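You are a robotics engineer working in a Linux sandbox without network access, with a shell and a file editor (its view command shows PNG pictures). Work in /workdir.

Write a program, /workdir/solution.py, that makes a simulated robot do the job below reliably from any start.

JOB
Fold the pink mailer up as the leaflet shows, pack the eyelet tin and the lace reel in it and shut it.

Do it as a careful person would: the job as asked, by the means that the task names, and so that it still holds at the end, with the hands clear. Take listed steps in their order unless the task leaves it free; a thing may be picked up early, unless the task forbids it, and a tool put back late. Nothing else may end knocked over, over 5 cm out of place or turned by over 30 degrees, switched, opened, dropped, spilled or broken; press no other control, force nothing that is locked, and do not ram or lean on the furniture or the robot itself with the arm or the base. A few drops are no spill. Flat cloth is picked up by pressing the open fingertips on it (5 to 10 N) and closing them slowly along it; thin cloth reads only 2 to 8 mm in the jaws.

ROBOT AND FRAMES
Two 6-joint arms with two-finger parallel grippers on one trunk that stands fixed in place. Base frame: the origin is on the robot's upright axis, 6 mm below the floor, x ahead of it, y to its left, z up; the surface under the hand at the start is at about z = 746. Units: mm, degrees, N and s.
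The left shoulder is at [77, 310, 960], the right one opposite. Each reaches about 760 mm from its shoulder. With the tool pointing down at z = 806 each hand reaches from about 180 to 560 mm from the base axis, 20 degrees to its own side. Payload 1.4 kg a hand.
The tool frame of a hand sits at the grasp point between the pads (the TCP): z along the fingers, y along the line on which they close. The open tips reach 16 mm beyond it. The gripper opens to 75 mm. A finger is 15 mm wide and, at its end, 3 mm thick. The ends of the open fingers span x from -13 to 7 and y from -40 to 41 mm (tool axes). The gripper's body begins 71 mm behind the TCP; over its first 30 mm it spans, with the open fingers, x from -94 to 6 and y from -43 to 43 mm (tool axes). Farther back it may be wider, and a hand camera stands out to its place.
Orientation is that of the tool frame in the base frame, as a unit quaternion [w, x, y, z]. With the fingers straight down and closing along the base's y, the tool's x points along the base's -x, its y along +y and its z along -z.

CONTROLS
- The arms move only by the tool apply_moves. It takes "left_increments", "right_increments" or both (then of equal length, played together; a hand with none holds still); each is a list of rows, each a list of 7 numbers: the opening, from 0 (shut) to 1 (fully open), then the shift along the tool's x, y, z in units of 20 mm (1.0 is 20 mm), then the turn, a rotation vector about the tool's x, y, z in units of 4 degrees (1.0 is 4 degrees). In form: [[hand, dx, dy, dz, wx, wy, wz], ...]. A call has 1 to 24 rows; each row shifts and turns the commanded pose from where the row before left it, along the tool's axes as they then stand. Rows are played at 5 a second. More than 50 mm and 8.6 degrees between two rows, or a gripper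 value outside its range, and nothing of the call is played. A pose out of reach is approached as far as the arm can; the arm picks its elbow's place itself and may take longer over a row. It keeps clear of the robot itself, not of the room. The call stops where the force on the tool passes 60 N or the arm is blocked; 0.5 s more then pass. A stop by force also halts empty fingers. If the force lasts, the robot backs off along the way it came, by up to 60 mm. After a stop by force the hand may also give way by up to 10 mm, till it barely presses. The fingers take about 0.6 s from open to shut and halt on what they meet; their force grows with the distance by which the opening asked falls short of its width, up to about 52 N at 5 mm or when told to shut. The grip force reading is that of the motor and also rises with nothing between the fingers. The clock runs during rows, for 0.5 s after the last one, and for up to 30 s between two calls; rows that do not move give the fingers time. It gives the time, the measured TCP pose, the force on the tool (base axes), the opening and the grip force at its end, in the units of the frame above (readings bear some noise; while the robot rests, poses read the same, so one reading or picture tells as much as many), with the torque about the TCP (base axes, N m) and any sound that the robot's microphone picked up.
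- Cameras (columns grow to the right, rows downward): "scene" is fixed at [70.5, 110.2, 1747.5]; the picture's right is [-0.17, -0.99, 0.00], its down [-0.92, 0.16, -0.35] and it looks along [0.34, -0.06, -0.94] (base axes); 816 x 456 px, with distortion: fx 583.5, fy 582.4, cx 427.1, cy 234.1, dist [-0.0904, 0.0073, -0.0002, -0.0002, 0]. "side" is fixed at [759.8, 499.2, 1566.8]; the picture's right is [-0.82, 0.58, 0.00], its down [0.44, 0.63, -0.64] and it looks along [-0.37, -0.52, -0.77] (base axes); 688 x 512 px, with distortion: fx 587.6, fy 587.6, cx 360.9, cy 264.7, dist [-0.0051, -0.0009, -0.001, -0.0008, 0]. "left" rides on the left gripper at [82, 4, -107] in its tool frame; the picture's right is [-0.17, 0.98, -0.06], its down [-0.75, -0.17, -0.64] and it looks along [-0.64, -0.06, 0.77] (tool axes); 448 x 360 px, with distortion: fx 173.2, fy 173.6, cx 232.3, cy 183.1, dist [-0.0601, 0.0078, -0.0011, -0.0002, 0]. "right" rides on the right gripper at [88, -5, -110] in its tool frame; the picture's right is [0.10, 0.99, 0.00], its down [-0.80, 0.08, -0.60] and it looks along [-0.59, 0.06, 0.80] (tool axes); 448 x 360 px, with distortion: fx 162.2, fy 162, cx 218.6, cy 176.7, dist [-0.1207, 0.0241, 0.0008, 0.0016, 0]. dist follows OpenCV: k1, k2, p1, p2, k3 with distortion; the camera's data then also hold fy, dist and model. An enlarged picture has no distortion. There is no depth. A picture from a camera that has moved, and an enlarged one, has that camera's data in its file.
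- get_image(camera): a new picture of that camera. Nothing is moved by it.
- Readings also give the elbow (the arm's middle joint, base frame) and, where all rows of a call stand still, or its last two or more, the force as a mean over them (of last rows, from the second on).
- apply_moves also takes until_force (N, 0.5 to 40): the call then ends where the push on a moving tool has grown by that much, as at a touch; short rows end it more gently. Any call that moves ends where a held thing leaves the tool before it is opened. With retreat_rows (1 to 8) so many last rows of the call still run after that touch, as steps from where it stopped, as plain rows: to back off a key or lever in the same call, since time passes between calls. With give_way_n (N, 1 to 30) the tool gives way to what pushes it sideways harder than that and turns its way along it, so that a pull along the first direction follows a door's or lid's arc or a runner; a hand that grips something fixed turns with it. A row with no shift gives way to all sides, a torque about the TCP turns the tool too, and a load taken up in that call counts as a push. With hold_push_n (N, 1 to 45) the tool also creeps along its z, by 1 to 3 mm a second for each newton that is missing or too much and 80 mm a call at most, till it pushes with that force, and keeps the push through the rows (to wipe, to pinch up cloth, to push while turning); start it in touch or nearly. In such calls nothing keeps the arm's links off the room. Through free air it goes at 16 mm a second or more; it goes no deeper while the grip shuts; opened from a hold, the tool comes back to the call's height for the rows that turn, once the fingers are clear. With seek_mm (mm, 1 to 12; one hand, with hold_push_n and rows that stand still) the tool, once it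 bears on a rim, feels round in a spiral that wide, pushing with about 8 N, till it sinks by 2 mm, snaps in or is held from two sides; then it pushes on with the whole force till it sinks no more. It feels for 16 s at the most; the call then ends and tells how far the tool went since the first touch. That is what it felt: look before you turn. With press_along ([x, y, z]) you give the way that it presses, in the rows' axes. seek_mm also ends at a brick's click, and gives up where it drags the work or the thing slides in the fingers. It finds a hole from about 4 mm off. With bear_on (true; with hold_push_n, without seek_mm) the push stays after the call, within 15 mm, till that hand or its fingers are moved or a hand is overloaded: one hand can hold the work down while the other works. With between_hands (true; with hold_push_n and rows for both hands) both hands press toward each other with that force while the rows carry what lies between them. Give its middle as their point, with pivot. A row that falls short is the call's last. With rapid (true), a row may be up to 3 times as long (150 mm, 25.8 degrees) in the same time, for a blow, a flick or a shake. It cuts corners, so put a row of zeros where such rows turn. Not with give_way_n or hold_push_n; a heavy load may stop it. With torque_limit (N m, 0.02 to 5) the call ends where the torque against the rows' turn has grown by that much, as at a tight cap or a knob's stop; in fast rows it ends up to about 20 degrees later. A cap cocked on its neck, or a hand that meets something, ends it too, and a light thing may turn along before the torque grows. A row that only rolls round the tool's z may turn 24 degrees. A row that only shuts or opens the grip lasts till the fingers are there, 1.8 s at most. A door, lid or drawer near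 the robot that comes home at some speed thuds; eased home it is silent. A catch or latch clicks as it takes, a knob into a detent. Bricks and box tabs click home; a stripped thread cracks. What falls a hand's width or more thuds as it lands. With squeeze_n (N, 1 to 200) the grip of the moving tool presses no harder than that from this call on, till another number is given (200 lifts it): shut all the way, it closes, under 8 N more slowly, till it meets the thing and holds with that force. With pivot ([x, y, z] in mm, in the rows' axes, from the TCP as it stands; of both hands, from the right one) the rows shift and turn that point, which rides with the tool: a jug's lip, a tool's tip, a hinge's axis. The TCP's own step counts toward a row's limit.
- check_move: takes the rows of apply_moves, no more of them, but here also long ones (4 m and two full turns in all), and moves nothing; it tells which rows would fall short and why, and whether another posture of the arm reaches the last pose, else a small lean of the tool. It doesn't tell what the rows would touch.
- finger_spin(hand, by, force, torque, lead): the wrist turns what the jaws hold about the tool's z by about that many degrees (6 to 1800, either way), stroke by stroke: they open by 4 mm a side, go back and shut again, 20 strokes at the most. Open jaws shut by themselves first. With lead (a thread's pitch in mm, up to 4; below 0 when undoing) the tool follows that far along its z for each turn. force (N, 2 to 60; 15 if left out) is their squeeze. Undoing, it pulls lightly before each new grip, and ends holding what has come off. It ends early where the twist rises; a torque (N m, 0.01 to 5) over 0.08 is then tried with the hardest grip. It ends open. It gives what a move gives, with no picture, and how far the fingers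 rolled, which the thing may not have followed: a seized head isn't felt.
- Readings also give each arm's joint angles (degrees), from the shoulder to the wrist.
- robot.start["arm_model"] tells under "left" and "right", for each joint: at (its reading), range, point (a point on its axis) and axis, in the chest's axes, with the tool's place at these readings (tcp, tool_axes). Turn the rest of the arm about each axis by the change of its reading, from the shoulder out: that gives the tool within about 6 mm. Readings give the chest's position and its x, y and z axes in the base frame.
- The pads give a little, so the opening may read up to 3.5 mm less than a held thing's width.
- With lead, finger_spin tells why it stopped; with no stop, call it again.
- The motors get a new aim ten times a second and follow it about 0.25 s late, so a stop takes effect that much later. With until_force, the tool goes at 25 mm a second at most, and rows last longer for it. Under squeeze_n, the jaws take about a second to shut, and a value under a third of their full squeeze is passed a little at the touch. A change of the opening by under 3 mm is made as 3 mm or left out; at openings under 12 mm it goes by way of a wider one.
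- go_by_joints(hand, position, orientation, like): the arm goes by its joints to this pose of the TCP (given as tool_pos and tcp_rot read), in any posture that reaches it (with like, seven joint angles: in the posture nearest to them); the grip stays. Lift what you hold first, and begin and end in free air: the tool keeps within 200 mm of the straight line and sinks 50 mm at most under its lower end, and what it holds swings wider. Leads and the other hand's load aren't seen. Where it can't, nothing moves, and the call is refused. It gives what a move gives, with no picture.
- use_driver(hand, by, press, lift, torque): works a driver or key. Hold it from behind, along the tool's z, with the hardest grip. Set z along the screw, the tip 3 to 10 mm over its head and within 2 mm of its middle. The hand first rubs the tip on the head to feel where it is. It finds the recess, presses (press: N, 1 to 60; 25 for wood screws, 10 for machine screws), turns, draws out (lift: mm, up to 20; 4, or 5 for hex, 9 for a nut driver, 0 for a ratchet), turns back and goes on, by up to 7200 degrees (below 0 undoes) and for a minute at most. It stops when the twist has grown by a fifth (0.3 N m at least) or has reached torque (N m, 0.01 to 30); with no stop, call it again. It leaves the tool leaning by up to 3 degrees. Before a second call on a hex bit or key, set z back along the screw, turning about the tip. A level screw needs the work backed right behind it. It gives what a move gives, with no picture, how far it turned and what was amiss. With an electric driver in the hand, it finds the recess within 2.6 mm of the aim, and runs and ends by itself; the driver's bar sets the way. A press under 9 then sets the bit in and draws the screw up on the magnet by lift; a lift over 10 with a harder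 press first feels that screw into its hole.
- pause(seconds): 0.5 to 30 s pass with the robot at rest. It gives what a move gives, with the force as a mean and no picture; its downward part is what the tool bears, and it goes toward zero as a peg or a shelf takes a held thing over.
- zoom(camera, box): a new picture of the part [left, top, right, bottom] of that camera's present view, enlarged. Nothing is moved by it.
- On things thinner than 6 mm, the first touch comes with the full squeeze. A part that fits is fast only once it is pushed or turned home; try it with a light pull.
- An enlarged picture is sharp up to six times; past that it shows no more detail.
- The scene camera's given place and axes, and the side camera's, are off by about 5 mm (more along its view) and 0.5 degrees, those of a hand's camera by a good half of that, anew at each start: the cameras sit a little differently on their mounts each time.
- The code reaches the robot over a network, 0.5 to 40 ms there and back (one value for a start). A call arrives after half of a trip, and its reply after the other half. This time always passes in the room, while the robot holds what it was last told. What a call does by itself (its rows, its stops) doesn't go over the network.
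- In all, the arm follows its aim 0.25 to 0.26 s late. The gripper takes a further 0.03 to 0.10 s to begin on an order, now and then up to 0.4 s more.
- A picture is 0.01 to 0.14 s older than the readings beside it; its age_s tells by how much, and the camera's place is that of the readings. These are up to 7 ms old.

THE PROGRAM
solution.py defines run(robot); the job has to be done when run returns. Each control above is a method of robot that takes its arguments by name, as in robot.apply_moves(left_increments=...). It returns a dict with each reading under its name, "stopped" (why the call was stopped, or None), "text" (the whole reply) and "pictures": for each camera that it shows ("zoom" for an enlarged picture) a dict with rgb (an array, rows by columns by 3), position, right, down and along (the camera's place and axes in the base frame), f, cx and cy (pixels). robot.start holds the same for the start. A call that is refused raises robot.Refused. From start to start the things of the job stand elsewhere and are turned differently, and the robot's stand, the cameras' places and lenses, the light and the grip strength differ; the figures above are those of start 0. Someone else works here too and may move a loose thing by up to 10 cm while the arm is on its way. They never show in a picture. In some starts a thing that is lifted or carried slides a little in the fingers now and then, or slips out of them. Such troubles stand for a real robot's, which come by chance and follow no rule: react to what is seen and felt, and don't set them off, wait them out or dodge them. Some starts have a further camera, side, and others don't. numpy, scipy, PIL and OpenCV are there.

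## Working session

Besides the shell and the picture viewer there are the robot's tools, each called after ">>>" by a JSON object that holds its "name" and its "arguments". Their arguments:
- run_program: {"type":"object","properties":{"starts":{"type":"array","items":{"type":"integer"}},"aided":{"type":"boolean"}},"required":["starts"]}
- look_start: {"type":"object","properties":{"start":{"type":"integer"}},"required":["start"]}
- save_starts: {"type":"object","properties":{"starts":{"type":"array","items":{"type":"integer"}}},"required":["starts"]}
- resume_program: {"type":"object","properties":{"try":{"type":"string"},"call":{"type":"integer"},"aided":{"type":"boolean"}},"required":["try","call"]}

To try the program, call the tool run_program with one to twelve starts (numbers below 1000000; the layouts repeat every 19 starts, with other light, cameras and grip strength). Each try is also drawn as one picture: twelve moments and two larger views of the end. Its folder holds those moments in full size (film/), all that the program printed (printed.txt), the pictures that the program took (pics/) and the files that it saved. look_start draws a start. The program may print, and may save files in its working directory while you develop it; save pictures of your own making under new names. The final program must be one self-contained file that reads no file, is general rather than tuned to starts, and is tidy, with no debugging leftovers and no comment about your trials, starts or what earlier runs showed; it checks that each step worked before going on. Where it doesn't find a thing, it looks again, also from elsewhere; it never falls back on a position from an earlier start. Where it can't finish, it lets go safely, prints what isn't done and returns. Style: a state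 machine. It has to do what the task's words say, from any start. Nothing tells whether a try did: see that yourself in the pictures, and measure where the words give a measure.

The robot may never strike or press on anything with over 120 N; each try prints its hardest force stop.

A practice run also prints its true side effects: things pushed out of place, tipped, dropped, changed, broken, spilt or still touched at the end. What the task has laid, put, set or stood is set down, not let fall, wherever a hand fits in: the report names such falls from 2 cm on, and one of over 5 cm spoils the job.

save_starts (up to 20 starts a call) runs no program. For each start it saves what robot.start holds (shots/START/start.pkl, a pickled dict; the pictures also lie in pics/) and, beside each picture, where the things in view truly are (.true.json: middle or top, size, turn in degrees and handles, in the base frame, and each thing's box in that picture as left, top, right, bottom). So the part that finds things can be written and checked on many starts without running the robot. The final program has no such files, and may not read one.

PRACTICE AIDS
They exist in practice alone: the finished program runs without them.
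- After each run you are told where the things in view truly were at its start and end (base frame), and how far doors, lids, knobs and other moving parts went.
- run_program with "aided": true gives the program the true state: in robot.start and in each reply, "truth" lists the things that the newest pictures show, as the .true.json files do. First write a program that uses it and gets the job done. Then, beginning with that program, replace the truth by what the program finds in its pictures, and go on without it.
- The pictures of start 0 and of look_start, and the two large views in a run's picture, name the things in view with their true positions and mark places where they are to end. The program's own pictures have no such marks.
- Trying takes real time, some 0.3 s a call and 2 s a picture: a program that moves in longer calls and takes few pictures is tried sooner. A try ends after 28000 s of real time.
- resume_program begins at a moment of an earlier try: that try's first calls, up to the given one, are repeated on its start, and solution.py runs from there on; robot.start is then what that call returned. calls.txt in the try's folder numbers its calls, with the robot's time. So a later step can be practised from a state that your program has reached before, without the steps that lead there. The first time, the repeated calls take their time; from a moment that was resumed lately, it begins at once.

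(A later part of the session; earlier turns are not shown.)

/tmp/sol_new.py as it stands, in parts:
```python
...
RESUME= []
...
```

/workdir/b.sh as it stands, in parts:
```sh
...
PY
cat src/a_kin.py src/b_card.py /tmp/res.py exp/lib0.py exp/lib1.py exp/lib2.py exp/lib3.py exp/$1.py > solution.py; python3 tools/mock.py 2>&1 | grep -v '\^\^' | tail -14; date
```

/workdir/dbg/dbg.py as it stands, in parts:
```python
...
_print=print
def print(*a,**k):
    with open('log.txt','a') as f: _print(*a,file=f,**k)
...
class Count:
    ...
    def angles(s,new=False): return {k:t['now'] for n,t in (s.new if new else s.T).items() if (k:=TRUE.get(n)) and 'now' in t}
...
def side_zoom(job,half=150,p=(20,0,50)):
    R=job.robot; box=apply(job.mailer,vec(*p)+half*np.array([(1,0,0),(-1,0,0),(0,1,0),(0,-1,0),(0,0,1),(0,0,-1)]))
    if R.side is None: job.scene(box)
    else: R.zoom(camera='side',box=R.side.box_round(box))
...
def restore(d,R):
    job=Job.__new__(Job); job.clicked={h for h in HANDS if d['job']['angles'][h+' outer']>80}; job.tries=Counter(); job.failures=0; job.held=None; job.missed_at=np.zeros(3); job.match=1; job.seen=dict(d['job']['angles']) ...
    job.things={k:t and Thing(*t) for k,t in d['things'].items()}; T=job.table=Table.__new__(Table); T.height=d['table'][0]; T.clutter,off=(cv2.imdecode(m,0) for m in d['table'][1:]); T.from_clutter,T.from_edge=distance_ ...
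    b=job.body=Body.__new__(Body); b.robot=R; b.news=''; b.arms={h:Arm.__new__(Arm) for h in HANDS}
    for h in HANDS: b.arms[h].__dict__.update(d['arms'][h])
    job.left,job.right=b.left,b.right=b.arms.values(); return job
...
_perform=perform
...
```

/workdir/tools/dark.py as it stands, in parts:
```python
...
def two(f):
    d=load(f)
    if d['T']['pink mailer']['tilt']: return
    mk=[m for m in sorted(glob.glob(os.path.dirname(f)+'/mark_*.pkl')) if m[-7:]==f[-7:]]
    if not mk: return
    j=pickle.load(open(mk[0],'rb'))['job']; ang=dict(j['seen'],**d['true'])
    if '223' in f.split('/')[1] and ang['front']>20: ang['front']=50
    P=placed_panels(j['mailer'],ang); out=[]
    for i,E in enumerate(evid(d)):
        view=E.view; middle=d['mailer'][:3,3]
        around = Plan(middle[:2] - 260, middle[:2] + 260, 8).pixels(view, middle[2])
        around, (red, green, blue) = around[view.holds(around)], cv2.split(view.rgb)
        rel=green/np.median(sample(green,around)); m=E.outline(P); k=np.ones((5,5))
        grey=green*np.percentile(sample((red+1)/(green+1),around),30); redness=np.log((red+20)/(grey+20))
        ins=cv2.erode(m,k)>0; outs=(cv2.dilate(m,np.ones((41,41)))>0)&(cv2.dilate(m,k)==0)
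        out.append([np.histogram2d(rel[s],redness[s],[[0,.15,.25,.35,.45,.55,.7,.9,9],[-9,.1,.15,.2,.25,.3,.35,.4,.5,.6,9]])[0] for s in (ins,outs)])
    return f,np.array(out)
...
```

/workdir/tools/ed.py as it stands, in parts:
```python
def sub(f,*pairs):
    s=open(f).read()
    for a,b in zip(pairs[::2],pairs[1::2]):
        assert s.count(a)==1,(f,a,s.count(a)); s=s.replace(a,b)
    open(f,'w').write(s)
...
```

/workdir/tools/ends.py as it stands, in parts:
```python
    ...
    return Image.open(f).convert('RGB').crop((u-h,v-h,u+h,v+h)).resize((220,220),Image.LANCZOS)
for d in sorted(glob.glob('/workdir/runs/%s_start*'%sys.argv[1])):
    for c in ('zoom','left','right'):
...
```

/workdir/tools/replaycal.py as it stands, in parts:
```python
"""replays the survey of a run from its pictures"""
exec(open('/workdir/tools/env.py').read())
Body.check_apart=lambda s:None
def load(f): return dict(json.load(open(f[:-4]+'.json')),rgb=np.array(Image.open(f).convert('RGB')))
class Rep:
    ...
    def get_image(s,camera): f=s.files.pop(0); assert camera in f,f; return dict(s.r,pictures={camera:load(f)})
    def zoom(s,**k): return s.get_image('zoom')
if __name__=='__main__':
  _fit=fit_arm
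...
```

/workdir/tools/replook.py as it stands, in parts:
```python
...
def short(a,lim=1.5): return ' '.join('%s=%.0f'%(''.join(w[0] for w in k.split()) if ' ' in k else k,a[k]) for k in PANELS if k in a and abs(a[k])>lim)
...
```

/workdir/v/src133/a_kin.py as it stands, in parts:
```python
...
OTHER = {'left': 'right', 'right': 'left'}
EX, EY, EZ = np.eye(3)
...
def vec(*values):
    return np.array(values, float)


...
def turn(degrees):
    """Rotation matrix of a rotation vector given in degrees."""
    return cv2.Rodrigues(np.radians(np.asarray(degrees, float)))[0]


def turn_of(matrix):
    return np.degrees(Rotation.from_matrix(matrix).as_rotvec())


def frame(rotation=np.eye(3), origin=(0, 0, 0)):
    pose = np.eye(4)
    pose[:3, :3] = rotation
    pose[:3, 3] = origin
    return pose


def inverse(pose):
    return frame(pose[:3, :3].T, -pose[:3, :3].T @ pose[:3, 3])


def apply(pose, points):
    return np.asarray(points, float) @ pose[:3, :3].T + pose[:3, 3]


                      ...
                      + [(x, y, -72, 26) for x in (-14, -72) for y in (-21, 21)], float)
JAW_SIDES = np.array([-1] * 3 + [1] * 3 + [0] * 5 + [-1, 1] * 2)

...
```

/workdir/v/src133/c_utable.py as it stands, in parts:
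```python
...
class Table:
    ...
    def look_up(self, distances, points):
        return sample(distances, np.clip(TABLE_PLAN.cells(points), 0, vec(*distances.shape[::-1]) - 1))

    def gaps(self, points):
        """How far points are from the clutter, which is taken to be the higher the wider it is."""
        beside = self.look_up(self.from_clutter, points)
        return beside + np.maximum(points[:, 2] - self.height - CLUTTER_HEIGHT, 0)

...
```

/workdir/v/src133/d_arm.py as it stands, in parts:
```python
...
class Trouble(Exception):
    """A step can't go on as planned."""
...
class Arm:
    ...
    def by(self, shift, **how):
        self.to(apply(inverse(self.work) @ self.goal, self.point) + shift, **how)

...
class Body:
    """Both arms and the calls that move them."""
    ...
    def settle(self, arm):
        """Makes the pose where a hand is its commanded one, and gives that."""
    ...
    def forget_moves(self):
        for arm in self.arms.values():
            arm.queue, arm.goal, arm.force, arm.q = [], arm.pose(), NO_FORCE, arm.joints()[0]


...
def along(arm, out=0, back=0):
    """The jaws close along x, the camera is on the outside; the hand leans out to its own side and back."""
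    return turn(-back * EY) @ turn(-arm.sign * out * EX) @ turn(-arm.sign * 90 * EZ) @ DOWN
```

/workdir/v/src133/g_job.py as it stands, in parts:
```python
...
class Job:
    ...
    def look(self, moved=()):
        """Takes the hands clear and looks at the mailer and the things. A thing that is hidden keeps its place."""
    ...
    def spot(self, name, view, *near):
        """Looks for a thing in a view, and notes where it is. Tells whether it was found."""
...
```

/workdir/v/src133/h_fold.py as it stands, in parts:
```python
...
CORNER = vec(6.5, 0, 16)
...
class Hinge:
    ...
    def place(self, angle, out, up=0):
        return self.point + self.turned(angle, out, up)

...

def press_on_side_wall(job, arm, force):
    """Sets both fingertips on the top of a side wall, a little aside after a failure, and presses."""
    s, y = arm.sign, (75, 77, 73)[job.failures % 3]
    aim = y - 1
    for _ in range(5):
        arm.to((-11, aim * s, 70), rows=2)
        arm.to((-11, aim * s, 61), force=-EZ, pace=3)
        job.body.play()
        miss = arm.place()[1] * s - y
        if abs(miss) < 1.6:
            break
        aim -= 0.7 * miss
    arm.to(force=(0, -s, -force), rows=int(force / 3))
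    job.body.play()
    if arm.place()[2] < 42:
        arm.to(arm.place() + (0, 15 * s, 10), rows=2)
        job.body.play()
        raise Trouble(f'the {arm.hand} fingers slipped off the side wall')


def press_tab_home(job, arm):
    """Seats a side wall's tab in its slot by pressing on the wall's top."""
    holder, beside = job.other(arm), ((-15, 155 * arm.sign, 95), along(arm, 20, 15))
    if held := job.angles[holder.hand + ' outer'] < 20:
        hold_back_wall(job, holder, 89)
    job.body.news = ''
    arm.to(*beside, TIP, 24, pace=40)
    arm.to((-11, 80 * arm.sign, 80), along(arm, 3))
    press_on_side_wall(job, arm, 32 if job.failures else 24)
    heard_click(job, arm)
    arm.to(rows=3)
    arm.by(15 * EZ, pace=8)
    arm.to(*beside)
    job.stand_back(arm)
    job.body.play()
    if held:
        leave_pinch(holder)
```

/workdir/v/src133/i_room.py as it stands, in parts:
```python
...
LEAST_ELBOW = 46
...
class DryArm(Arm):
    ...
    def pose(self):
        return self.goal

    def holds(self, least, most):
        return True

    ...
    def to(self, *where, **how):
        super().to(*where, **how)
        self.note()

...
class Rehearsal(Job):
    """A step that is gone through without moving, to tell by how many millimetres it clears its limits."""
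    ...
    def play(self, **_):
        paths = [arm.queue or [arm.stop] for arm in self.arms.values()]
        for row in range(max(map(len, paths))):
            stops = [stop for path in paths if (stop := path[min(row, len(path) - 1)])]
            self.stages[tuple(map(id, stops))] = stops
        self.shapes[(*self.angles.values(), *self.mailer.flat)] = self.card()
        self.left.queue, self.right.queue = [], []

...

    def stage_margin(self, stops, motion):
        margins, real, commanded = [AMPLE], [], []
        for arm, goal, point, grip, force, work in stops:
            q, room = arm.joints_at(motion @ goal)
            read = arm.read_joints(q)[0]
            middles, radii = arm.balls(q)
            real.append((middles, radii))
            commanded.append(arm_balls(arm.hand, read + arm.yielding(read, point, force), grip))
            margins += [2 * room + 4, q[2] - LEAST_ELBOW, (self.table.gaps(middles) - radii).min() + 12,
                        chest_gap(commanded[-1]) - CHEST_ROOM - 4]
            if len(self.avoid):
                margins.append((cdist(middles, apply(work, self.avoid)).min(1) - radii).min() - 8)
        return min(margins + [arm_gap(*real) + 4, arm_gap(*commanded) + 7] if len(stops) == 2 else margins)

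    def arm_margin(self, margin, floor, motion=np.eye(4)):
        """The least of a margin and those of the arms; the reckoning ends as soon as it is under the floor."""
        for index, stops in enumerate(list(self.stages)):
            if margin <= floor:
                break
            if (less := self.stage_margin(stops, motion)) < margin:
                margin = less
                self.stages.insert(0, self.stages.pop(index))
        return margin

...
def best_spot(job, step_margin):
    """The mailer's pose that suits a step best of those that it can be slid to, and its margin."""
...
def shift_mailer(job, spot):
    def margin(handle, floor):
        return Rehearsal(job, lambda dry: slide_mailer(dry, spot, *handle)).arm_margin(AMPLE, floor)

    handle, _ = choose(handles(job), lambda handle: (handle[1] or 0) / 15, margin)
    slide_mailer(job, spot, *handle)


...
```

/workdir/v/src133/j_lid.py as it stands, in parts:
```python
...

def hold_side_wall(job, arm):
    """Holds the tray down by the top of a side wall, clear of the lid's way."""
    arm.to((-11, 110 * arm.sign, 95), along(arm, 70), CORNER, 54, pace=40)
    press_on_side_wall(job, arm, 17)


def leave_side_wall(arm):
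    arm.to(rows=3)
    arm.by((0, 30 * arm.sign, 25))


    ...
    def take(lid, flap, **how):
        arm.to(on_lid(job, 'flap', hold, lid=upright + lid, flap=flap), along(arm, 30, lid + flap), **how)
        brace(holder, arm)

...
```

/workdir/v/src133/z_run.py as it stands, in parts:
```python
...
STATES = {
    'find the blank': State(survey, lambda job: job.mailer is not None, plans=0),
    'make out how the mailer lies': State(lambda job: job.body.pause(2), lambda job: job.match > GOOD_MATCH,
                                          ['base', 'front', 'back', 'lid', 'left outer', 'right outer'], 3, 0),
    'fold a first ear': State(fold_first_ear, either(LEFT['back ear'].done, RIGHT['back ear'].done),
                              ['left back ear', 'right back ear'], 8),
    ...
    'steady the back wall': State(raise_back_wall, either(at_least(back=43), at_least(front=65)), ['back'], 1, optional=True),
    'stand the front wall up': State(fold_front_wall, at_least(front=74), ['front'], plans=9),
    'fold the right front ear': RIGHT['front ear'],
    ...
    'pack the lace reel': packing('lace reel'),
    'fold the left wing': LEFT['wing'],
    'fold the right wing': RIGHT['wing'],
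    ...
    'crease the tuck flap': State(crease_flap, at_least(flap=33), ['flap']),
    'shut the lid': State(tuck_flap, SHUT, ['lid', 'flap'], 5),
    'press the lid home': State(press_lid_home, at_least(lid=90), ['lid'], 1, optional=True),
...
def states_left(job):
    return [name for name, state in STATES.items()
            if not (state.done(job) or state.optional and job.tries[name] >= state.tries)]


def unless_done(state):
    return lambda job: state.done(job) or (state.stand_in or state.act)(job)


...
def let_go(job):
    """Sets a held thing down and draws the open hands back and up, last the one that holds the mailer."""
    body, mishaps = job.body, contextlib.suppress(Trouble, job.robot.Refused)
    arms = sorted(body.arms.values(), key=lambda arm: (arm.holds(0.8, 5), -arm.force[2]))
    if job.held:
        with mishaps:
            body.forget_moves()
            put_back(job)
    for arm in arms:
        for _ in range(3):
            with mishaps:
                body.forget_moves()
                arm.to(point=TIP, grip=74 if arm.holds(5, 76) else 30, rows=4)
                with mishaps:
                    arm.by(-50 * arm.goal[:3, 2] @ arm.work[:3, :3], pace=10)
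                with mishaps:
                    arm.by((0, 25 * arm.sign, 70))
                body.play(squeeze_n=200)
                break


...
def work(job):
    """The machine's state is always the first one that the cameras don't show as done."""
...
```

```bash
cd /workdir && cat tools/ed.py | head -20; python3 - <<'E'
exec(open('tools/ed.py').read())
s=open('src/h_fold.py').read(); a=s.index('def press_on_side_wall'); b=s.index('def press_tab_home')
open('src/h_fold.py','w').write(s[:a]+'''def press_on_side_wall(job, arm, y, force):
    """Sets both fingertips on the top of a side wall, a little aside after a failure, and presses.

    They come down by short steps, each of which makes up for the lag after the one before.
    """
    def check(least_height):
        job.body.play()
        if arm.place()[2] < least_height:
            arm.to(arm.place() + (0, 8 * s, 20), rows=2)
            job.body.play()
            raise Trouble(f'the {arm.hand} fingers slipped off the side wall')

    s, lag = arm.sign, 0
    top = vec(-11, s * (y + (0, -1.5, 1.5)[job.failures % 3]), 61)
    for height in (21, 13, 7):
        arm.to(top + lag + (0, s * (height - 1) / 2, height), pace=8)
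        job.body.play()
        lag = arm.lag()
    arm.to(top + lag, force=-EZ, pace=3)
    check(54)
    arm.to(top + lag / 2, force=-force * EZ, rows=int(force / 3))
    check(42)


'''+s[b:])
sub('src/h_fold.py',"press_on_side_wall(job, arm, 32 if job.failures else 24)","press_on_side_wall(job, arm, 75, 32 if job.failures else 24)",
 "arm.to((-11, 80 * arm.sign, 80), along(arm, 3))","arm.to((-11, 92 * arm.sign, 88), along(arm, 3))")
sub('src/j_lid.py',"press_on_side_wall(job, arm, 17)","press_on_side_wall(job, arm, 77, 17)")
sub('src/z_run.py',"""    if job.held:
        with mishaps:""","""    pressing = [arm for arm in arms if arm.grip > 0 and arm.force[2] < -11]
    if job.held:
        with mishaps:""","grip=74 if arm.holds(5, 76) else 30, rows=4","grip=arm.grip if arm in pressing else 74 if arm.holds(5, 76) else 30, rows=4")
E
cat > tools/clear.py <<'E'
exec(open('/workdir/tools/env.py').read())
CFG={}; RESUME=[]; _p=print; _c=choose
exec(open('/workdir/dbg/dbg.py').read()); print=_p; choose=_c
import inspect,multiprocessing as mp
SRC=open('/workdir/src/i_room.py').read()
SRC=SRC[SRC.index('    def stage_margin'):SRC.index('    def arm_margin')]
import textwrap
def variant(k):
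    ns={}; exec(textwrap.dedent(SRC).replace('.min() + 12','.min() + %d'%k),globals(),ns); Rehearsal.stage_margin=ns['stage_margin']
class RR: T={}; W=None
def one(d):
    marks=[pickle.load(open(f,'rb')) for f in sorted(glob.glob(d+'/mark_*.pkl'))]; out=d.split('/')[-1]
    for want in ('stand the front wall up','shut the lid'):
        m=[m for m in marks if m['name']==want][:1]
        if not m: continue
        job=restore(m[0],RR()); job.failures=0; st=STATES[want]; out+=' ||'
        coming=[STATES[n] for n in states_left(job)[:st.plans]]
        for k in (12,2):
            variant(k); r=Rehearsal(job,*(unless_done(l) for l in coming for _ in range(2) if l.plans)); spot,mm=best_spot(job,r.margin)
            cam=apply(spot,(-11,228,32))
            out+=' (%.0f,%.0f,%.0f) m%.0f'%(*spot[:2,3],turn_of(spot[:3,:3])[2],mm)+(' cam%.0f'%job.table.look_up(job.table.from_clutter,cam[None])[0] if 'lid' in want else '')
    return out
if __name__=='__main__':
    ds={int(d.split('start')[1])%19:d for r in ('118','127','128','134') for d in glob.glob('/workdir/runs/%s_start*'%r)}
    with mp.Pool(4) as p: print('\n'.join(p.map(one,[ds[k] for k in sorted(ds)])))
E
OMP_NUM_THREADS=1 timeout 560 python3 tools/clear.py
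```

```text
def sub(f,*pairs):
    s=open(f).read()
    for a,b in zip(pairs[::2],pairs[1::2]):
        assert s.count(a)==1,(f,a,s.count(a)); s=s.replace(a,b)
    open(f,'w').write(s)
def cut(f,a,b,new):
    s=open(f).read(); i=s.index(a); j=s.index(b,i) if b else len(s); open(f,'w').write(s[:i]+new+s[j:])
128_start209 || (430,-10,0) m10 (430,-10,0) m10 || (390,-30,0) m10 cam57 (390,-30,0) m10 cam57
127_start191 || (420,-30,0) m10 (420,-30,0) m10 || (380,-30,0) m10 cam124 (380,-30,0) m10 cam124
128_start211 || (420,-70,0) m10 (420,-70,5) m10 || (380,-30,0) m10 cam6 (370,-10,0) m10 cam21
127_start193 || (400,-70,10) m7 (400,-70,10) m7 || (390,-30,-5) m10 cam7 (370,-30,0) m10 cam46
127_start194 || (420,-30,0) m10 (420,-30,0) m10 || (380,-30,0) m10 cam108 (380,-30,0) m10 cam108
128_start214 || (420,-30,0) m10 (420,-30,0) m10 || (380,-30,0) m10 cam162 (380,-30,0) m10 cam162
127_start196 || (410,-30,0) m6 (410,-30,0) m6 || (390,-30,-5) m10 cam208 (390,-30,-5) m10 cam208
127_start197 || (410,-70,0) m10 (400,-70,5) m10 || (360,-50,0) m10 cam18 (350,-50,0) m10 cam21
128_start217 || (420,30,0) m-0 (420,30,0) m-0 || (390,-30,0) m10 cam250 (390,-30,0) m10 cam250
127_start199 || (410,-70,10) m10 (410,-70,10) m10 || (370,-30,0) m10 cam7 (360,-30,0) m10 cam16
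128_start200 || (430,-30,0) m9 (430,-30,0) m9 || (390,-30,0) m10 cam60 (390,-30,0) m10 cam60
127_start201 || (400,-90,5) m9 (400,-90,5) m9 || (380,-30,-5) m10 cam31 (380,-30,-5) m10 cam31
134_start240 || (430,-30,0) m10 (430,-50,0) m10 || (390,-30,0) m10 cam13 (380,-50,0) m10 cam35
127_start203 || (410,-10,0) m-1 (410,-10,0) m-1 || (390,-30,-5) m10 cam202 (390,-30,-5) m10 cam202
128_start223
128_start224 || (410,-50,0) m10 (410,-50,0) m10 || (380,-30,-5) m10 cam32 (380,-30,-5) m10 cam32
128_start225 || (420,-30,0) m10 (420,-30,0) m10 || (390,-30,0) m10 cam23 (390,-30,0) m10 cam23
128_start226 || (420,-30,5) m10 (420,-30,5) m10 || (390,-30,0) m10 cam94 (390,-30,0) m10 cam94
128_start227 || (420,-50,0) m10 (420,-50,0) m10 || (390,-30,0) m10 cam59 (390,-30,0) m10 cam59
```

```bash
cd /workdir && python3 - <<'E'
exec(open('tools/ed.py').read())
sub('src/i_room.py',"""            margins += [2 * room + 4, q[2] - LEAST_ELBOW, (self.table.gaps(middles) - radii).min() + 12,
""","""            fingers, others = np.split(self.table.gaps(middles) - radii, [FINGER_BALLS])
            margins += [2 * room + 4, q[2] - LEAST_ELBOW, fingers.min() + 12, others.min() + 2,
""")
sub('src/a_kin.py',"JAW_SIDES = ","FINGER_BALLS = 6\nJAW_SIDES = ")
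E
cat > x/rel.py <<'E'

_play2=Body.play
def play2(s,**o):
    f=traceback.extract_stack()[-2]; mv=[a for a in s.arms.values() if a.queue]; _play2(s,**o)
    if f.name=='check' and 'pink mailer' in s.robot.T:
        R=s.robot; arm=mv[0]; R.get_image(camera=OTHER[arm.hand]); R.get_image(camera=arm.hand); M=R.pose(); d=inverse(JOB.mailer)@M
        print('LAND',arm.hand[0],'%d %.0f'%(arm.grip,arm.force[2]),arm.place()[1:],'true %.1f'%apply(inverse(M)@arm.pose(),arm.point)[1])
Body.play=play2
E
cat > x/t389b.py <<'E'

class Mute:
    def __init__(s,R): s.R=R; s.trace=(); s.T={}
    def apply_moves(s,**k): return dict(s.R.start,text='',stopped=None)
_lead=lead
def lead(job,*a):
    job.body.robot=job.robot; _lead(job,*a)
def run(robot):
    global JOB
    R=Count(robot); T0=dict(R.T)
    job=restore(pickle.loads(RESUME[0]),R); JOB=job; R.T.update(T0); job.failures=0
    job.body.robot=Mute(R)
    _perform(job,'shut the lid',tuck_flap,['lid','flap']); job.tries['shut the lid']=1
    work(job); _print(short(R.angles()))
E
cat x/rel.py x/t389b.py > /tmp/x.py; Q=1 N=8 sh mk.sh "" ""; N=0 sh mk.sh "trace=('shut the lid',),cams=('side',)" "v/m389.pkl" /tmp/x.py
```

```text
  warn pack:2101 carry_out:1974 {'l clutter': 1}
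  choose pack_grasp right h-3 l35 w49 a0 m=10 0s
  choose best_spot (390,-30,0) m=10 0s
shift the mailer
  choose shift_mailer ('left', None) m=10 0s
end
left: [] 
mock time 802
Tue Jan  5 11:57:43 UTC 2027
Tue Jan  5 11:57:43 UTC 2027
```

>>> {"name": "resume_program", "arguments": {"try": "133_start240", "call": 389, "aided": true}}

```text
start 240: the program ran to its end; ended at 1122 s after 221 calls; force stops 1, the hardest at 64 N; side effects: none; picture: runs/139_start240/film.png
truly, at the start (base frame, mm): pink mailer middle [338.0, -62.0, 732.0], turned -134.0 degrees; eyelet tin middle [591.0, 62.0, 738.0], turned 179.0 degrees; pink mailer inside top [341.0, -65.0, 733.0], turned -134.0 degrees; lace reel middle [296.0, -293.0, 740.0], turned -140.0 degrees; spacer strip middle [371.0, 462.0, 739.0], turned 16.0 degrees; spacer strip middle [399.0, 409.0, 739.0], turned -16.0 degrees; spacer strip middle [387.0, 364.0, 732.0], turned -15.0 degrees; pink mailer right back ear middle [328.0, -185.0, 732.0], turned to 0.0 degrees (shut 90.0, open 0.0); spacer strip middle [423.0, 499.0, 743.0], turned -15.0 degrees; pink mailer right lid wing middle [390.0, -235.0, 732.0], turned to 0.0 degrees (shut 90.0, open 0.0); book page middle [379.0, 266.0, 744.0], turned -105.0 degrees; pink mailer right wall top middle [239.0, -165.0, 732.0], turned to -0.0 degrees (shut 90.0, open 0.0); board rest middle [416.0, 516.0, 736.0], turned 18.0 degrees; pink mailer right inner wall middle [217.0, -189.0, 732.0], turned to -0.0 degrees (shut 90.0, open 0.0); pink mailer right outer wall middle [263.0, -141.0, 732.0], turned to -0.0 degrees (shut 90.0, open 0.0); spacer strip middle [406.0, 566.0, 743.0], turned -47.0 degrees
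truly, at the end (base frame, mm): pink mailer middle [326.0, -23.0, 732.0], turned -92.0 degrees; eyelet tin middle [338.0, 3.0, 741.0], turned 171.0 degrees; lace reel middle [332.0, -61.0, 743.0], turned 162.0 degrees; book page middle [380.0, 284.0, 744.0], turned -107.0 degrees; board rest middle [421.0, 256.0, 735.0], turned -105.0 degrees; book page middle [462.0, 244.0, 744.0], turned -105.0 degrees; pink mailer right wall top middle [324.0, -98.0, 793.0], turned to 87.0 degrees (shut 90.0, open 0.0); pink mailer right lid wing middle [330.0, -87.0, 822.0], turned to 99.3 degrees (shut 90.0, open 0.0); pink mailer left lid wing middle [334.0, 42.0, 822.0], turned to 94.4 degrees (shut 90.0, open 0.0); pink mailer left wall top middle [329.0, 52.0, 793.0], turned to 94.8 degrees (shut 90.0, open 0.0); pink mailer right outer wall middle [324.0, -102.0, 763.0], turned to 89.6 degrees (shut 90.0, open 0.0); spacer strip middle [387.0, 364.0, 732.0], turned -15.0 degrees; pink mailer left outer wall middle [329.0, 55.0, 763.0], turned to 89.6 degrees (shut 90.0, open 0.0); pink mailer right inner wall middle [324.0, -95.0, 763.0], turned to 92.3 degrees (shut 90.0, open 0.0); pink mailer left inner wall middle [329.0, 48.0, 763.0], turned to 84.5 degrees (shut 90.0, open 0.0); pink mailer left front ear middle [301.0, 53.0, 761.0], turned to 90.0 degrees (shut 90.0, open 0.0)
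truly, parts that move: pink mailer right back ear turns from 90 (shut) to 0 (open) degrees: 0 at the start, 0 to 0 on the way, 0 at the end; pink mailer right lid wing turns from 90 (shut) to 0 (open) degrees: 0 at the start, 0 to 99.5 on the way, 99.3 at the end; pink mailer right wall top turns from 90 (shut) to 0 (open) degrees: -0 at the start, -0 to 87 on the way, 87 at the end; pink mailer right inner wall turns from 90 (shut) to 0 (open) degrees: -0 at the start, -0 to 92.3 on the way, 92.3 at the end; pink mailer right outer wall turns from 90 (shut) to 0 (open) degrees: -0 at the start, -0 to 89.6 on the way, 89.6 at the end; pink mailer left wall top turns from 90 (shut) to 0 (open) degrees: 94.9 at the start, 94 to 95.8 on the way, 94.8 at the end; pink mailer left outer wall turns from 90 (shut) to 0 (open) degrees: 89.8 at the start, 89.5 to 90.4 on the way, 89.6 at the end; pink mailer left inner wall turns from 90 (shut) to 0 (open) degrees: 84.4 at the start, 83.5 to 85.4 on the way, 84.5 at the end
front=90 back=91 lid=30 flap=69 lfe=90 lbe=90 lw=94 lo=90 lt=95 li=84 rfe=90 rbe=90 rw=99 ro=90 rt=87 ri=92
```

```bash
cd /workdir && cp v/solution_133.py solution.py; d=$(ls -d runs/1* | tail -1); echo $d; grep -v 'thing' $d/log.txt | sed -E 's/ (lfe|lbe|rfe|rbe|lo|lt|li|ro|rt|ri|front)=[0-9]+//g; s/ F [^ ]*//g; s/ +/ /g' | cut -c1-150
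```

```text
runs/139_start240
shut the lid: the card does not give way to the right finger
TROUBLE 53.6 52.1 [('tuck_flap', 'lead(job, arm, [straddle(arm, lid, 122, rear=True) for lid in angles],'), ('lead', 'job.body.robot=job.robot; _lead(
 see 455 (357,0,-3) lid=0 flap=74 lw=93 TRUE
 choose best_spot (390,-50,0) m=10 0s
MARK 455 shift the mailer t=954
 choose shift_mailer ('left', None) m=10 0s
 see 464 (364,-50,-0) TRUE rw=99
MARK 464 shut the lid t=976
play2 l -11,85,82 off -20,-14,-22 w54 | == 466 [ 1. -8. -0.] 1 back=90 flap=68 lw=92 rw=99
play2 l 9,95,96 off -21,-13,-22 w54 | == 468 [ 1. -9. -0.] 1 back=90 flap=68 lw=92 rw=99
play2 l 10,91,90 off -18,-12,-21 w54 | == 470 [ 1. -9. -0.] 1 back=90 flap=68 lw=92 rw=99
play2 l 7,88,82 off -22,-12,-27 w54 | == 472 [ 1. -9. -0.] 1 back=90 flap=68 lw=92 rw=99
LAND l 54 -1 [75.4 54.6] true 84.4
play2 l -2,82,71 off -18,1,-52 w54 | == 476 [ 1. -9. -0.] 1 back=90 flap=68 lw=92 rw=99
LAND l 54 -17 [82.9 19.6] true 91.9
play2 l -20,91,40 off 5,-6,-4 w54 | == 480 [ 1. -9. -0.] 1 back=90 flap=68 lw=92 rw=99
LAND l 54 0 [85.1 35.7] true 94.0
shut the lid: the left fingers slipped off the side wall
TROUBLE 53.6 74.1 [('tuck_flap', 'hold_side_wall(job, holder)'), ('hold_side_wall', 'press_on_side_wall(job, arm, 77, 17)'), ('press_on_side_wall', 'c
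 TEXT 483 ['stopped in row 4 (left hand): the force on the tool passed its limit at 64 N (the readings are from after the stop); the commanded pose is
play2 l -2,161,141 off -3,-4,-8 w74 | == 485 [ 1. -9. -0.] 1 flap=68 lw=92 rw=99
play2 r 60,-278,184 off 5,-0,-1 w74 | == 487 [ 1. -9. -0.] 1 flap=68 lw=92
play2 l 29,230,130 off -1,-6,-6 w74 | r 31,-230,130 off 1,-2,-1 w74 | == 489 [ 1. -9. -0.] 1 lw=92 rw=99
 see 493 (365,-60,0) lid=1 flap=70 TRUE rw=99
MARK 493 shut the lid t=1000
play2 l -11,88,82 off -8,-4,-5 w54 | == 495 [-0. 0. -0.] 1 back=90 flap=68 lw=92 rw=99
play2 l -3,89,79 off -7,-4,-6 w54 | == 497 [-0. 0. -0.] 1 back=90 flap=68 lw=92 rw=99
play2 l -4,85,74 off -7,-3,-5 w54 | == 499 [-0. 0. -0.] 1 back=90 flap=68 lw=92 rw=99
play2 l -4,82,66 off -8,-3,-5 w54 | == 501 [-0. 0. -0.] 1 back=90 flap=68 lw=92 rw=99
LAND l 54 -1 [78.7 60.7] true 78.4
play2 l -8,80,63 off -7,-1,-8 w54 | == 505 [-0. -1. -0.] 1 back=90 flap=68 lw=92 rw=99
LAND l 54 -17 [78.8 55. ] true 79.6
play2 r 22,12,185 off 2,-2,-0 w40 | == 509 [-0. -1. -0.] 1 back=90 flap=68 lw=92 rw=99
play2 l -8,80,63 off -8,-1,-8 w54 | r -9,12,157 off 9,-4,-6 w43 | == 511 [-0. -1. -0.] 1 back=91 lid=8 flap=89 lw=92 rw=99
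play2 l -8,80,63 off -8,-1,-8 w54 | r -28,12,140 off 12,-4,-2 w50 | == 513 [-0. -1. -0.] 1 back=91 lid=14 flap=96 lw=92 rw=99
play2 l -8,80,63 off -7,-1,-8 w54 | r -38,12,126 off 14,-2,1 w57 | == 515 [-0. -1. -0.] 1 back=91 lid=15 flap=103 lw=92 rw=99
play2 l -8,80,63 off -7,-1,-8 w54 | r -36,12,121 off 13,-2,3 w58 | == 517 [-0. -1. -0.] 1 back=91 lid=12 flap=106 lw=92 rw=99
play2 l -8,80,63 off -39,38,-59 w53 | r -28,12,111 off 5,2,5 w56 | == 520 [-10. 1. -0.] 1 back=91 lid=6 flap=116 lw=92 rw=99
play2 l -8,80,63 off -38,38,-60 w53 | r -21,12,107 off -8,2,10 w55 | == 522 [-21. 2. -0.] 2 back=91 lid=4 flap=116 lw=92 rw=99
play2 l -8,80,63 off -40,36,-59 w54 | r 18,12,95 off 10,5,12 w55 | == 524 [-3. 5. -0.] -0 back=91 lid=16 flap=116 lw=92 rw=99
play2 l -8,80,63 off -40,36,-59 w53 | r 18,12,95 off 10,4,11 w55 | == 526 [-3. 5. -0.] -0 back=91 lid=16 flap=116 lw=92 rw=99
play2 l -8,80,63 off -40,36,-59 w53 | r 18,12,95 off 9,5,11 w55 | == 528 [-3. 5. -0.] -0 back=91 lid=16 flap=116 lw=92 rw=99
play2 l -8,80,63 off -40,37,-59 w53 | r 18,12,95 off 8,5,11 w55 | == 530 [-3. 5. -0.] -0 back=91 lid=16 flap=116 lw=92 rw=99
play2 l -8,80,63 off -40,36,-59 w53 | r 18,12,95 off 8,4,10 w55 | == 532 [-3. 5. -0.] -0 back=91 lid=16 flap=116 lw=92 rw=99
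play2 l -8,80,63 off -40,37,-60 w53 | r 18,12,95 off 6,4,10 w55 | == 534 [-3. 5. -0.] -0 back=91 lid=16 flap=116 lw=92 rw=99
play2 l -8,80,63 off -39,37,-60 w53 | r 18,12,95 off 6,4,10 w55 | == 536 [-3. 5. -0.] -0 back=91 lid=16 flap=116 lw=92 rw=99
play2 l -8,80,63 off -39,37,-60 w53 | r 18,12,95 off 6,3,10 w55 | == 538 [-3. 5. -0.] -0 back=91 lid=16 flap=116 lw=92 rw=99
play2 l -8,80,63 off -38,38,-60 w53 | r 18,12,95 off 6,3,9 w55 | == 540 [-3. 5. -0.] -0 back=91 lid=16 flap=116 lw=92 rw=99
play2 l -8,80,63 off -39,37,-60 w53 | r 18,12,95 off 5,3,9 w55 | == 542 [-4. 4. -0.] 1 back=91 lid=16 flap=116 lw=92 rw=99
shut the lid: the card does not give way to the right finger
TROUBLE 53.3 54.6 [('tuck_flap', 'lead(job, arm, [straddle(arm, lid, 122, rear=True) for lid in angles],'), ('lead', 'job.body.robot=job.robot; _lead(
play2 r -0,-34,218 off -1,-0,-2 w74 | == 544 [-27. -1. -0.] 2 back=90 lid=5 flap=68 lw=92 rw=99
play2 l -45,181,106 off -6,1,-4 w54 | == 546 [-27. -1. -0.] 2 lid=5 flap=68 lw=92 rw=99
play2 l 30,230,130 off -2,0,-3 w54 | r 30,-230,130 off -2,1,-1 w74 | == 548 [-27. -1. -0.] 2 lw=92 rw=99
 see 552 (338,-61,1) lid=6 flap=66 rw=114 TRUE rw=99
 choose best_spot (390,-50,0) m=10 0s
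MARK 552 shut the lid t=1046
play2 l -11,87,82 off -3,3,-8 w54 | == 554 [-1. 0. -0.] 1 back=90 lid=5 flap=68 lw=92 rw=99
play2 l -8,80,82 off -3,3,-8 w54 | == 556 [-1. 0. -0.] 1 back=90 lid=5 flap=68 lw=92 rw=99
play2 l -8,77,76 off -2,3,-7 w54 | == 558 [-1. 0. -0.] 1 back=90 lid=5 flap=68 lw=92 rw=99
play2 l -9,74,68 off -2,2,-6 w54 | == 560 [ 0. -2. -0.] 1 back=90 lid=5 flap=68 lw=92 rw=99
LAND l 54 -1 [75.7 62. ] true 77.6
play2 l -10,75,64 off -4,4,-9 w54 | == 564 [ 0. -2. -0.] 1 back=90 lid=5 flap=68 lw=92 rw=99
LAND l 54 -17 [78.8 55.9] true 80.7
play2 r 13,12,184 off -3,-1,-1 w40 | == 568 [ 0. -2. -0.] 1 back=90 lid=5 flap=68 lw=92 rw=99
play2 l -10,75,64 off -6,4,-9 w54 | r -14,12,155 off 5,-4,-6 w43 | == 570 [ 0. -2. -0.] 1 back=91 lid=11 flap=86 lw=92 rw=99
play2 l -10,75,64 off -6,4,-9 w54 | r -30,12,139 off 9,-4,-2 w50 | == 572 [ 0. -2. -0.] 1 back=91 lid=17 flap=93 lw=92 rw=99
play2 l -10,75,64 off -6,4,-9 w54 | r -38,12,126 off 11,-2,-0 w57 | == 574 [ 0. -2. -0.] 1 back=91 lid=18 flap=100 lw=92 rw=99
play2 l -10,75,64 off -4,5,-8 w54 | r -36,12,121 off 7,-1,1 w60 | == 576 [ 0. -2. -0.] 1 back=91 lid=18 flap=103 lw=92 rw=99
play2 l -10,75,64 off -4,4,-8 w54 | r -30,12,113 off 3,-1,3 w58 | == 578 [-1. -2. -0.] 1 back=91 lid=19 flap=110 lw=92 rw=99
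play2 l -10,75,64 off -3,4,-8 w54 | r -23,12,108 off -0,1,7 w51 | == 580 [-4. -2. -0.] -0 back=91 lid=20 flap=116 lw=92 rw=99
play2 l -10,75,64 off -4,4,-9 w54 | r -21,12,107 off -1,1,8 w50 | == 582 [-4. -2. -0.] -0 back=91 lid=20 flap=116 lw=92 rw=99
play2 l -10,75,64 off -4,4,-8 w54 | r -21,12,107 off -0,0,8 w50 | == 584 [-4. -2. -0.] -0 back=91 lid=20 flap=116 lw=92 rw=99
play2 l -10,75,64 off -5,4,-9 w54 | r -21,12,107 off -0,0,8 w50 | == 586 [-4. -2. -0.] -0 back=91 lid=20 flap=116 lw=92 rw=99
play2 l -10,75,64 off -5,4,-9 w54 | r -21,12,107 off 0,-0,8 w50 | == 588 [-4. -2. -0.] -0 back=91 lid=20 flap=116 lw=92 rw=99
play2 l -10,75,64 off -5,4,-9 w54 | r -21,12,107 off 0,-0,7 w50 | == 590 [-4. -2. -0.] -0 back=91 lid=20 flap=116 lw=92 rw=99
play2 l -10,75,64 off -5,4,-9 w54 | r -21,12,107 off -1,1,7 w50 | == 592 [-4. -2. -0.] 1 back=91 lid=20 flap=116 lw=92 rw=99
play2 l -10,75,64 off -5,4,-9 w54 | r -21,12,107 off 0,-0,7 w50 | == 594 [-4. -2. -0.] 1 back=91 lid=20 flap=116 lw=92 rw=99
play2 l -10,75,64 off -7,4,-9 w54 | r 18,12,95 off -0,-0,7 w48 | == 596 [-4. -2. -0.] 1 back=91 lid=32 flap=116 lw=92 rw=99
play2 l -10,75,64 off -8,3,-9 w54 | r 17,12,93 off -0,-0,8 w48 | == 598 [-4. -2. -0.] 1 back=91 lid=35 flap=116 lw=92 rw=99
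play2 l -10,75,64 off -8,3,-9 w54 | r 17,12,93 off -0,-1,7 w48 | == 600 [-4. -2. -0.] 1 back=91 lid=36 flap=116 lw=92 rw=99
play2 l -10,75,64 off -7,3,-9 w54 | r 15,12,91 off -0,-1,7 w48 | == 602 [-4. -2. -0.] 1 back=90 lid=40 flap=116 lw=92 rw=99
play2 l -10,75,64 off -8,3,-9 w54 | r 15,12,91 off -0,-1,7 w48 | == 604 [-4. -2. -0.] 1 back=90 lid=40 flap=116 lw=92 rw=99
play2 l -10,75,64 off -8,3,-9 w54 | r 15,12,91 off -2,0,6 w48 | == 606 [-4. -2. -0.] 1 back=90 lid=40 flap=116 lw=92 rw=99
play2 l -10,75,64 off -7,3,-9 w54 | r 14,12,90 off -2,1,6 w47 | == 608 [-3. -2. -0.] 1 back=90 lid=44 flap=116 lw=92 rw=99
play2 l -10,75,64 off -8,4,-9 w54 | r 12,12,88 off -2,1,5 w47 | == 610 [-2. -2. -0.] 1 back=90 lid=49 flap=116 lw=92 rw=99
play2 l -10,75,64 off -8,3,-9 w54 | r 11,12,86 off -1,0,5 w46 | == 612 [-1. -2. -0.] 1 back=90 lid=53 flap=116 lw=92 rw=99
play2 l -10,75,64 off -10,1,-8 w54 | r 9,12,84 off 7,4,9 w45 | == 615 [16. 1. -0.] -1 back=91 lid=56 flap=106 lw=94 rw=99
play2 l -10,75,64 off -10,2,-8 w54 | r 9,12,84 off 6,4,8 w45 | == 617 [16. 1. -0.] -1 back=91 lid=56 flap=106 lw=94 rw=99
shut the lid: the card does not give way to the right finger
TROUBLE 53.6 45.0 [('tuck_flap', 'lead(job, arm, [straddle(arm, lid, 122, rear=True) for lid in angles],'), ('lead', 'job.body.robot=job.robot; _lead(
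play2 r -21,-32,197 off -8,-1,-5 w74 | == 619 [11. 3. -0.] -4 back=91 lid=30 flap=69 lw=94 rw=99
play2 l -19,147,150 off -4,1,-9 w54 | == 621 [-1. 43. -0.] -3 lid=30 flap=69 lw=94 rw=99
play2 l 33,230,130 off -5,3,-7 w54 | r 27,-230,130 off -7,-2,-3 w74 | == 623 [-1. 43. -0.] -3 lid=30 flap=69 lw=94
 see 627 (338,-18,-2) lid=28 flap=70 TRUE
MARK 627 shut the lid t=1099
play2 l -11,86,82 off -5,3,-6 w54 | == 629 [-1. 0. -0.] -0 back=91 lid=30 flap=69 lw=94 rw=99
play2 l -6,79,80 off -5,3,-7 w54 | == 631 [-1. 0. -0.] -0 back=91 lid=30 flap=69 lw=94 rw=99
play2 l -6,75,75 off -4,4,-7 w54 | == 633 [-1. 0. -0.] -0 back=91 lid=30 flap=69 lw=94 rw=99
play2 l -7,72,68 off -7,3,-6 w54 | == 635 [-2. -3. -0.] -0 back=91 lid=30 flap=69 lw=94 rw=99
LAND l 54 -1 [74.4 62. ] true 77.4
play2 l -9,74,65 off -47,36,-60 w53 | == 639 [-2. -4. -0.] 1 back=91 lid=30 flap=69 lw=94
LAND l 54 -17 [109.7 4.7] true 114.4
play2 l -56,118,25 off -7,-2,12 w54 | == 643 [-2. -4. -0.] 1 back=91 lid=30 flap=69 lw=94 rw=99
LAND l 54 0 [116.1 37.2] true 120.9
shut the lid: the left fingers slipped off the side wall
TROUBLE 53.6 73.8 [('tuck_flap', 'hold_side_wall(job, holder)'), ('hold_side_wall', 'press_on_side_wall(job, arm, 77, 17)'), ('press_on_side_wall', 'c
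play2 l -61,186,131 off -6,-1,-1 w74 | == 647 [-2. -4. -0.] 1 lid=30 flap=69 lw=94 rw=99
play2 r 36,-328,207 off -3,1,-4 w74 | == 649 [-2. -4. -0.] 1 lid=30 flap=69 lw=94
play2 l 21,231,130 off -6,1,-3 w74 | r 38,-229,130 off -6,-6,-4 w74 | == 651 [-2. -4. -0.] 1 lw=94 rw=99
 see 655 (338,-22,-1) lid=28 flap=71 TRUE rw=99
Not done: shut the lid, press the lid home, make the lid stay down
```

```bash
cd /workdir; python3 - <<'E'
exec(open('tools/ed.py').read())
sub('src/h_fold.py',"""    for height in (21, 13, 7):
        arm.to(top + lag + (0, s * (height - 1) / 2, height), pace=8)
""","""    for out, height in ((5, 22), (0, 14), (0, 7)):
        arm.to(top + lag + (0, s * out, height), pace=8)
""","arm.to(top + lag / 2, force=-force * EZ, rows","arm.to(top + lag / 2, force=(0, -s, -force), rows",
"def press_on_side_wall(job, arm, y, force):","def press_on_side_wall(job, arm, force):",
"top = vec(-11, s * (y + (0, -1.5, 1.5)[job.failures % 3]), 61)","top = vec(-12, s * (75, 73.5, 76.5)[job.failures % 3], 61)",
"press_on_side_wall(job, arm, 75, 32","press_on_side_wall(job, arm, 32")
sub('src/j_lid.py',"press_on_side_wall(job, arm, 77, 17)","press_on_side_wall(job, arm, 17)",
'''    """Holds the tray down by the top of a side wall, clear of the lid's way."""
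    arm.to((-11, 110 * arm.sign, 95), along(arm, 70), CORNER''','''    """Holds the tray down by the top of a side wall. The rear finger keeps farther out, clear of the wing's way."""
    arm.to((-11, 110 * arm.sign, 95), turn(4 * arm.sign * EZ) @ along(arm, 70), CORNER''')
E
cat > x/win.py <<'E'

class Mute:
    def __init__(s,R): s.R=R; s.trace=(); s.T={}
    def apply_moves(s,**k): return dict(s.R.start,text='',stopped=None)
_lead=lead
def lead(job,arm,*a):
    try: _lead(job,arm,*a)
    finally:
        R=job.robot; side_zoom(job); A=R.angles(); d=inverse(job.mailer)@R.pose(); print('LEAD lid %.0f flap %.0f lw %.0f'%(A['lid'],A['flap'],A['left wing']),'holder',job.left.place(),'box',d[:2,3],'%.0f'%turn_of(d[:3,:3])[2])
    if SHORT: raise Trouble('enough')
def run(robot):
    global JOB,SHORT
    R=Count(robot); T0=dict(R.T)
    job=restore(pickle.loads(RESUME[0]),R); JOB=job; R.T.update(T0); job.failures=0; b=job.body
    b.take(dict(robot.start,text=''))
    for a in b.arms.values(): a.commanded=a.read
    b.forget_moves(); job.right.by((0,-100,30)); job.left.by((0,0,70),pace=6); job.left.by((0,50,30)); b.play()
    for a in b.arms.values(): a.commanded=b.settle(a)
    b.forget_moves(); job.look(['flap'])
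    for i,(yaw,y) in enumerate(CFG['tests']):
        SHORT=i<len(CFG['tests'])-1; print('TEST',yaw,y)
        exec(PRESS.replace('(75, 73.5, 76.5)','(%f,)'%y).replace('turn(4 *','turn(%f *'%yaw),globals())
        if np.linalg.norm(job.mailer[:2,3]-(388,-55))>18: shift_mailer(job,frame(origin=(390,-60,job.mailer[2,3]))); job.look()
        _perform(job,'shut the lid',tuck_flap,['lid','flap'])
E
python3 - <<'E'
s=open('/workdir/src/h_fold.py').read(); t=open('/workdir/src/j_lid.py').read()
P=s[s.index('def press_on_side_wall'):s.index('def press_tab_home')]+t[t.index('def hold_side_wall'):t.index('def leave_side_wall')]
open('/tmp/x.py','w').write(open('/workdir/x/rel.py').read()+'\nPRESS=%r\n'%P+open('/workdir/x/win.py').read())
E
N=0 sh mk.sh "tests=[(4,73),(4,75),(4,76.5),(4,78),(0,76.5),(0,78),(4,75)]" "v/m389.pkl" /tmp/x.py
```

```text
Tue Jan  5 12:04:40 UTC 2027
```

>>> {"name": "resume_program", "arguments": {"try": "133_start240", "call": 389, "aided": true}}

```text
start 240: the program crashed; ended at 1077 s after 94 calls; force stops 0; side effects: none; picture: runs/140_start240/film.png
truly, at the start (base frame, mm): pink mailer middle [338.0, -62.0, 732.0], turned -134.0 degrees; eyelet tin middle [591.0, 62.0, 738.0], turned 179.0 degrees; pink mailer inside top [341.0, -65.0, 733.0], turned -134.0 degrees; lace reel middle [296.0, -293.0, 740.0], turned -140.0 degrees; spacer strip middle [371.0, 462.0, 739.0], turned 16.0 degrees; spacer strip middle [399.0, 409.0, 739.0], turned -16.0 degrees; spacer strip middle [387.0, 364.0, 732.0], turned -15.0 degrees; pink mailer right back ear middle [328.0, -185.0, 732.0], turned to 0.0 degrees (shut 90.0, open 0.0); spacer strip middle [423.0, 499.0, 743.0], turned -15.0 degrees; pink mailer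 right lid wing middle [390.0, -235.0, 732.0], turned to 0.0 degrees (shut 90.0, open 0.0); book page middle [379.0, 266.0, 744.0], turned -105.0 degrees; pink mailer right wall top middle [239.0, -165.0, 732.0], turned to -0.0 degrees (shut 90.0, open 0.0); board rest middle [416.0, 516.0, 736.0], turned 18.0 degrees; pink mailer right inner wall middle [217.0, -189.0, 732.0], turned to -0.0 degrees (shut 90.0, open 0.0); pink mailer right outer wall middle [263.0, -141.0, 732.0], turned to -0.0 degrees (shut 90.0, open 0.0); spacer strip middle [406.0, 566.0, 743.0], turned -47.0 degrees
truly, at the end (base frame, mm): pink mailer middle [383.0, -95.0, 732.0], turned -84.0 degrees; eyelet tin middle [386.0, -66.0, 741.0], turned 180.0 degrees; pink mailer inside top [387.0, -94.0, 733.0], turned -84.0 degrees; lace reel middle [389.0, -128.0, 743.0], turned 170.0 degrees; pink mailer left outer wall middle [375.0, -17.0, 763.0], turned to 89.6 degrees (shut 90.0, open 0.0); pink mailer left wall top middle [375.0, -20.0, 793.0], turned to 94.9 degrees (shut 90.0, open 0.0); pink mailer left inner wall middle [376.0, -24.0, 763.0], turned to 84.4 degrees (shut 90.0, open 0.0); pink mailer left lid wing middle [390.0, -28.0, 832.0], turned to 94.3 degrees (shut 90.0, open 0.0); pink mailer front wall middle [334.0, -100.0, 762.0], turned to 89.5 degrees (shut 90.0, open 0.0); pink mailer right lid wing middle [403.0, -157.0, 832.0], turned to 99.2 degrees (shut 90.0, open 0.0); pink mailer right wall top middle [390.0, -170.0, 793.0], turned to 87.0 degrees (shut 90.0, open 0.0); pink mailer back wall middle [431.0, -90.0, 762.0], turned to 90.5 degrees (shut 90.0, open 0.0); pink mailer right outer wall middle [390.0, -173.0, 763.0], turned to 89.6 degrees (shut 90.0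, open 0.0); pink mailer lid middle [417.0, -91.0, 838.0], turned to 16.2 degrees (shut 90.0, open 0.0); pink mailer right inner wall middle [390.0, -166.0, 763.0], turned to 92.3 degrees (shut 90.0, open 0.0); pink mailer right front ear middle [362.0, -172.0, 761.0], turned to 89.7 degrees (shut 90.0, open 0.0)
truly, parts that move: pink mailer right back ear turns from 90 (shut) to 0 (open) degrees: 0 at the start, 0 to 0 on the way, 0 at the end; pink mailer right lid wing turns from 90 (shut) to 0 (open) degrees: 0 at the start, 0 to 99.4 on the way, 99.2 at the end; pink mailer right wall top turns from 90 (shut) to 0 (open) degrees: -0 at the start, -0 to 87 on the way, 87 at the end; pink mailer right inner wall turns from 90 (shut) to 0 (open) degrees: -0 at the start, -0 to 92.3 on the way, 92.3 at the end; pink mailer right outer wall turns from 90 (shut) to 0 (open) degrees: -0 at the start, -0 to 89.6 on the way, 89.6 at the end; pink mailer left wall top turns from 90 (shut) to 0 (open) degrees: 94.9 at the start, 94.2 to 95 on the way, 94.9 at the end; pink mailer left outer wall turns from 90 (shut) to 0 (open) degrees: 89.8 at the start, 89.6 to 89.9 on the way, 89.6 at the end; pink mailer left inner wall turns from 90 (shut) to 0 (open) degrees: 84.4 at the start, 84.3 to 85.1 on the way, 84.4 at the end
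Traceback (most recent call last):
  File "solution.py", line 2608, in run
    if np.linalg.norm(job.mailer[:2,3]-(388,-55))>18: shift_mailer(job,frame(origin=(390,-60,job.mailer[2,3]))); job.look()
                                                      ~~~~~~~~~~~~^^^^^^^^^^^^^^^^^^^^^^^^^^^^^^^^^^^^^^^^^^^^^
  File "solution.py", line 1880, in shift_mailer
    slide_mailer(job, spot, *handle)
    ~~~~~~~~~~~~^^^^^^^^^^^^^^^^^^^^
  File "solution.py", line 1855, in slide_mailer
    hold_front_wall(job, arm)
    ~~~~~~~~~~~~~~~^^^^^^^^^^
  File "solution.py", line 1372, in hold_front_wall
    pinch(job.body, arm, None)
    ~~~~~^^^^^^^^^^^^^^^^^^^^^
  File "solution.py", line 1129, in pinch
    raise Trouble(f'the {arm.hand} fingers missed the card')
<run_path>.Trouble: the left fingers missed the card
```

```bash
cd /workdir && cp v/solution_133.py solution.py; d=$(ls -d runs/1* | tail -1); echo $d; grep -v 'thing\|TROUBLE\|enough\|choose' $d/log.txt | sed -E 's/ (lfe|lbe|rfe|rbe|lo|lt|li|ro|rt|ri|front|rw)=[0-9]+//g; s/ F [^ ]*//g; s/ +/ /g' | cut -c1-150
```

```text
runs/140_start240
 see 442 (350,-6,4) flap=52 TRUE lw=94
TEST 4 73
 see 451 (385,-61,0) TRUE
LAND l 54 -1 [71.9 62.1] true 71.4
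LAND l 54 -17 [72.7 57.3] true 72.2
LEAD lid 32 flap 116 lw 94 holder [-14.8 72.8 56.2] box [-0.7 1.7] 1
 see 476 (384,-43,2) lid=15 flap=60 TRUE
TEST 4 75
LAND l 54 -1 [74.2 62.2] true 73.2
LAND l 54 -17 [73.8 57.7] true 72.9
LEAD lid 30 flap 116 lw 94 holder [-15.4 76. 57.2] box [-1.3 0.9] -0
 see 500 (382,-41,1) lid=16 flap=64 TRUE
TEST 4 76.5
LAND l 54 -1 [76.8 62.9] true 76.8
LAND l 54 -17 [79.3 57. ] true 79.3
LEAD lid 30 flap 114 lw 94 holder [-19.7 77.2 55.9] box [5.1 5. ] 2
 see 525 (386,-36,3) lid=16 flap=65 TRUE
TEST 4 78
```

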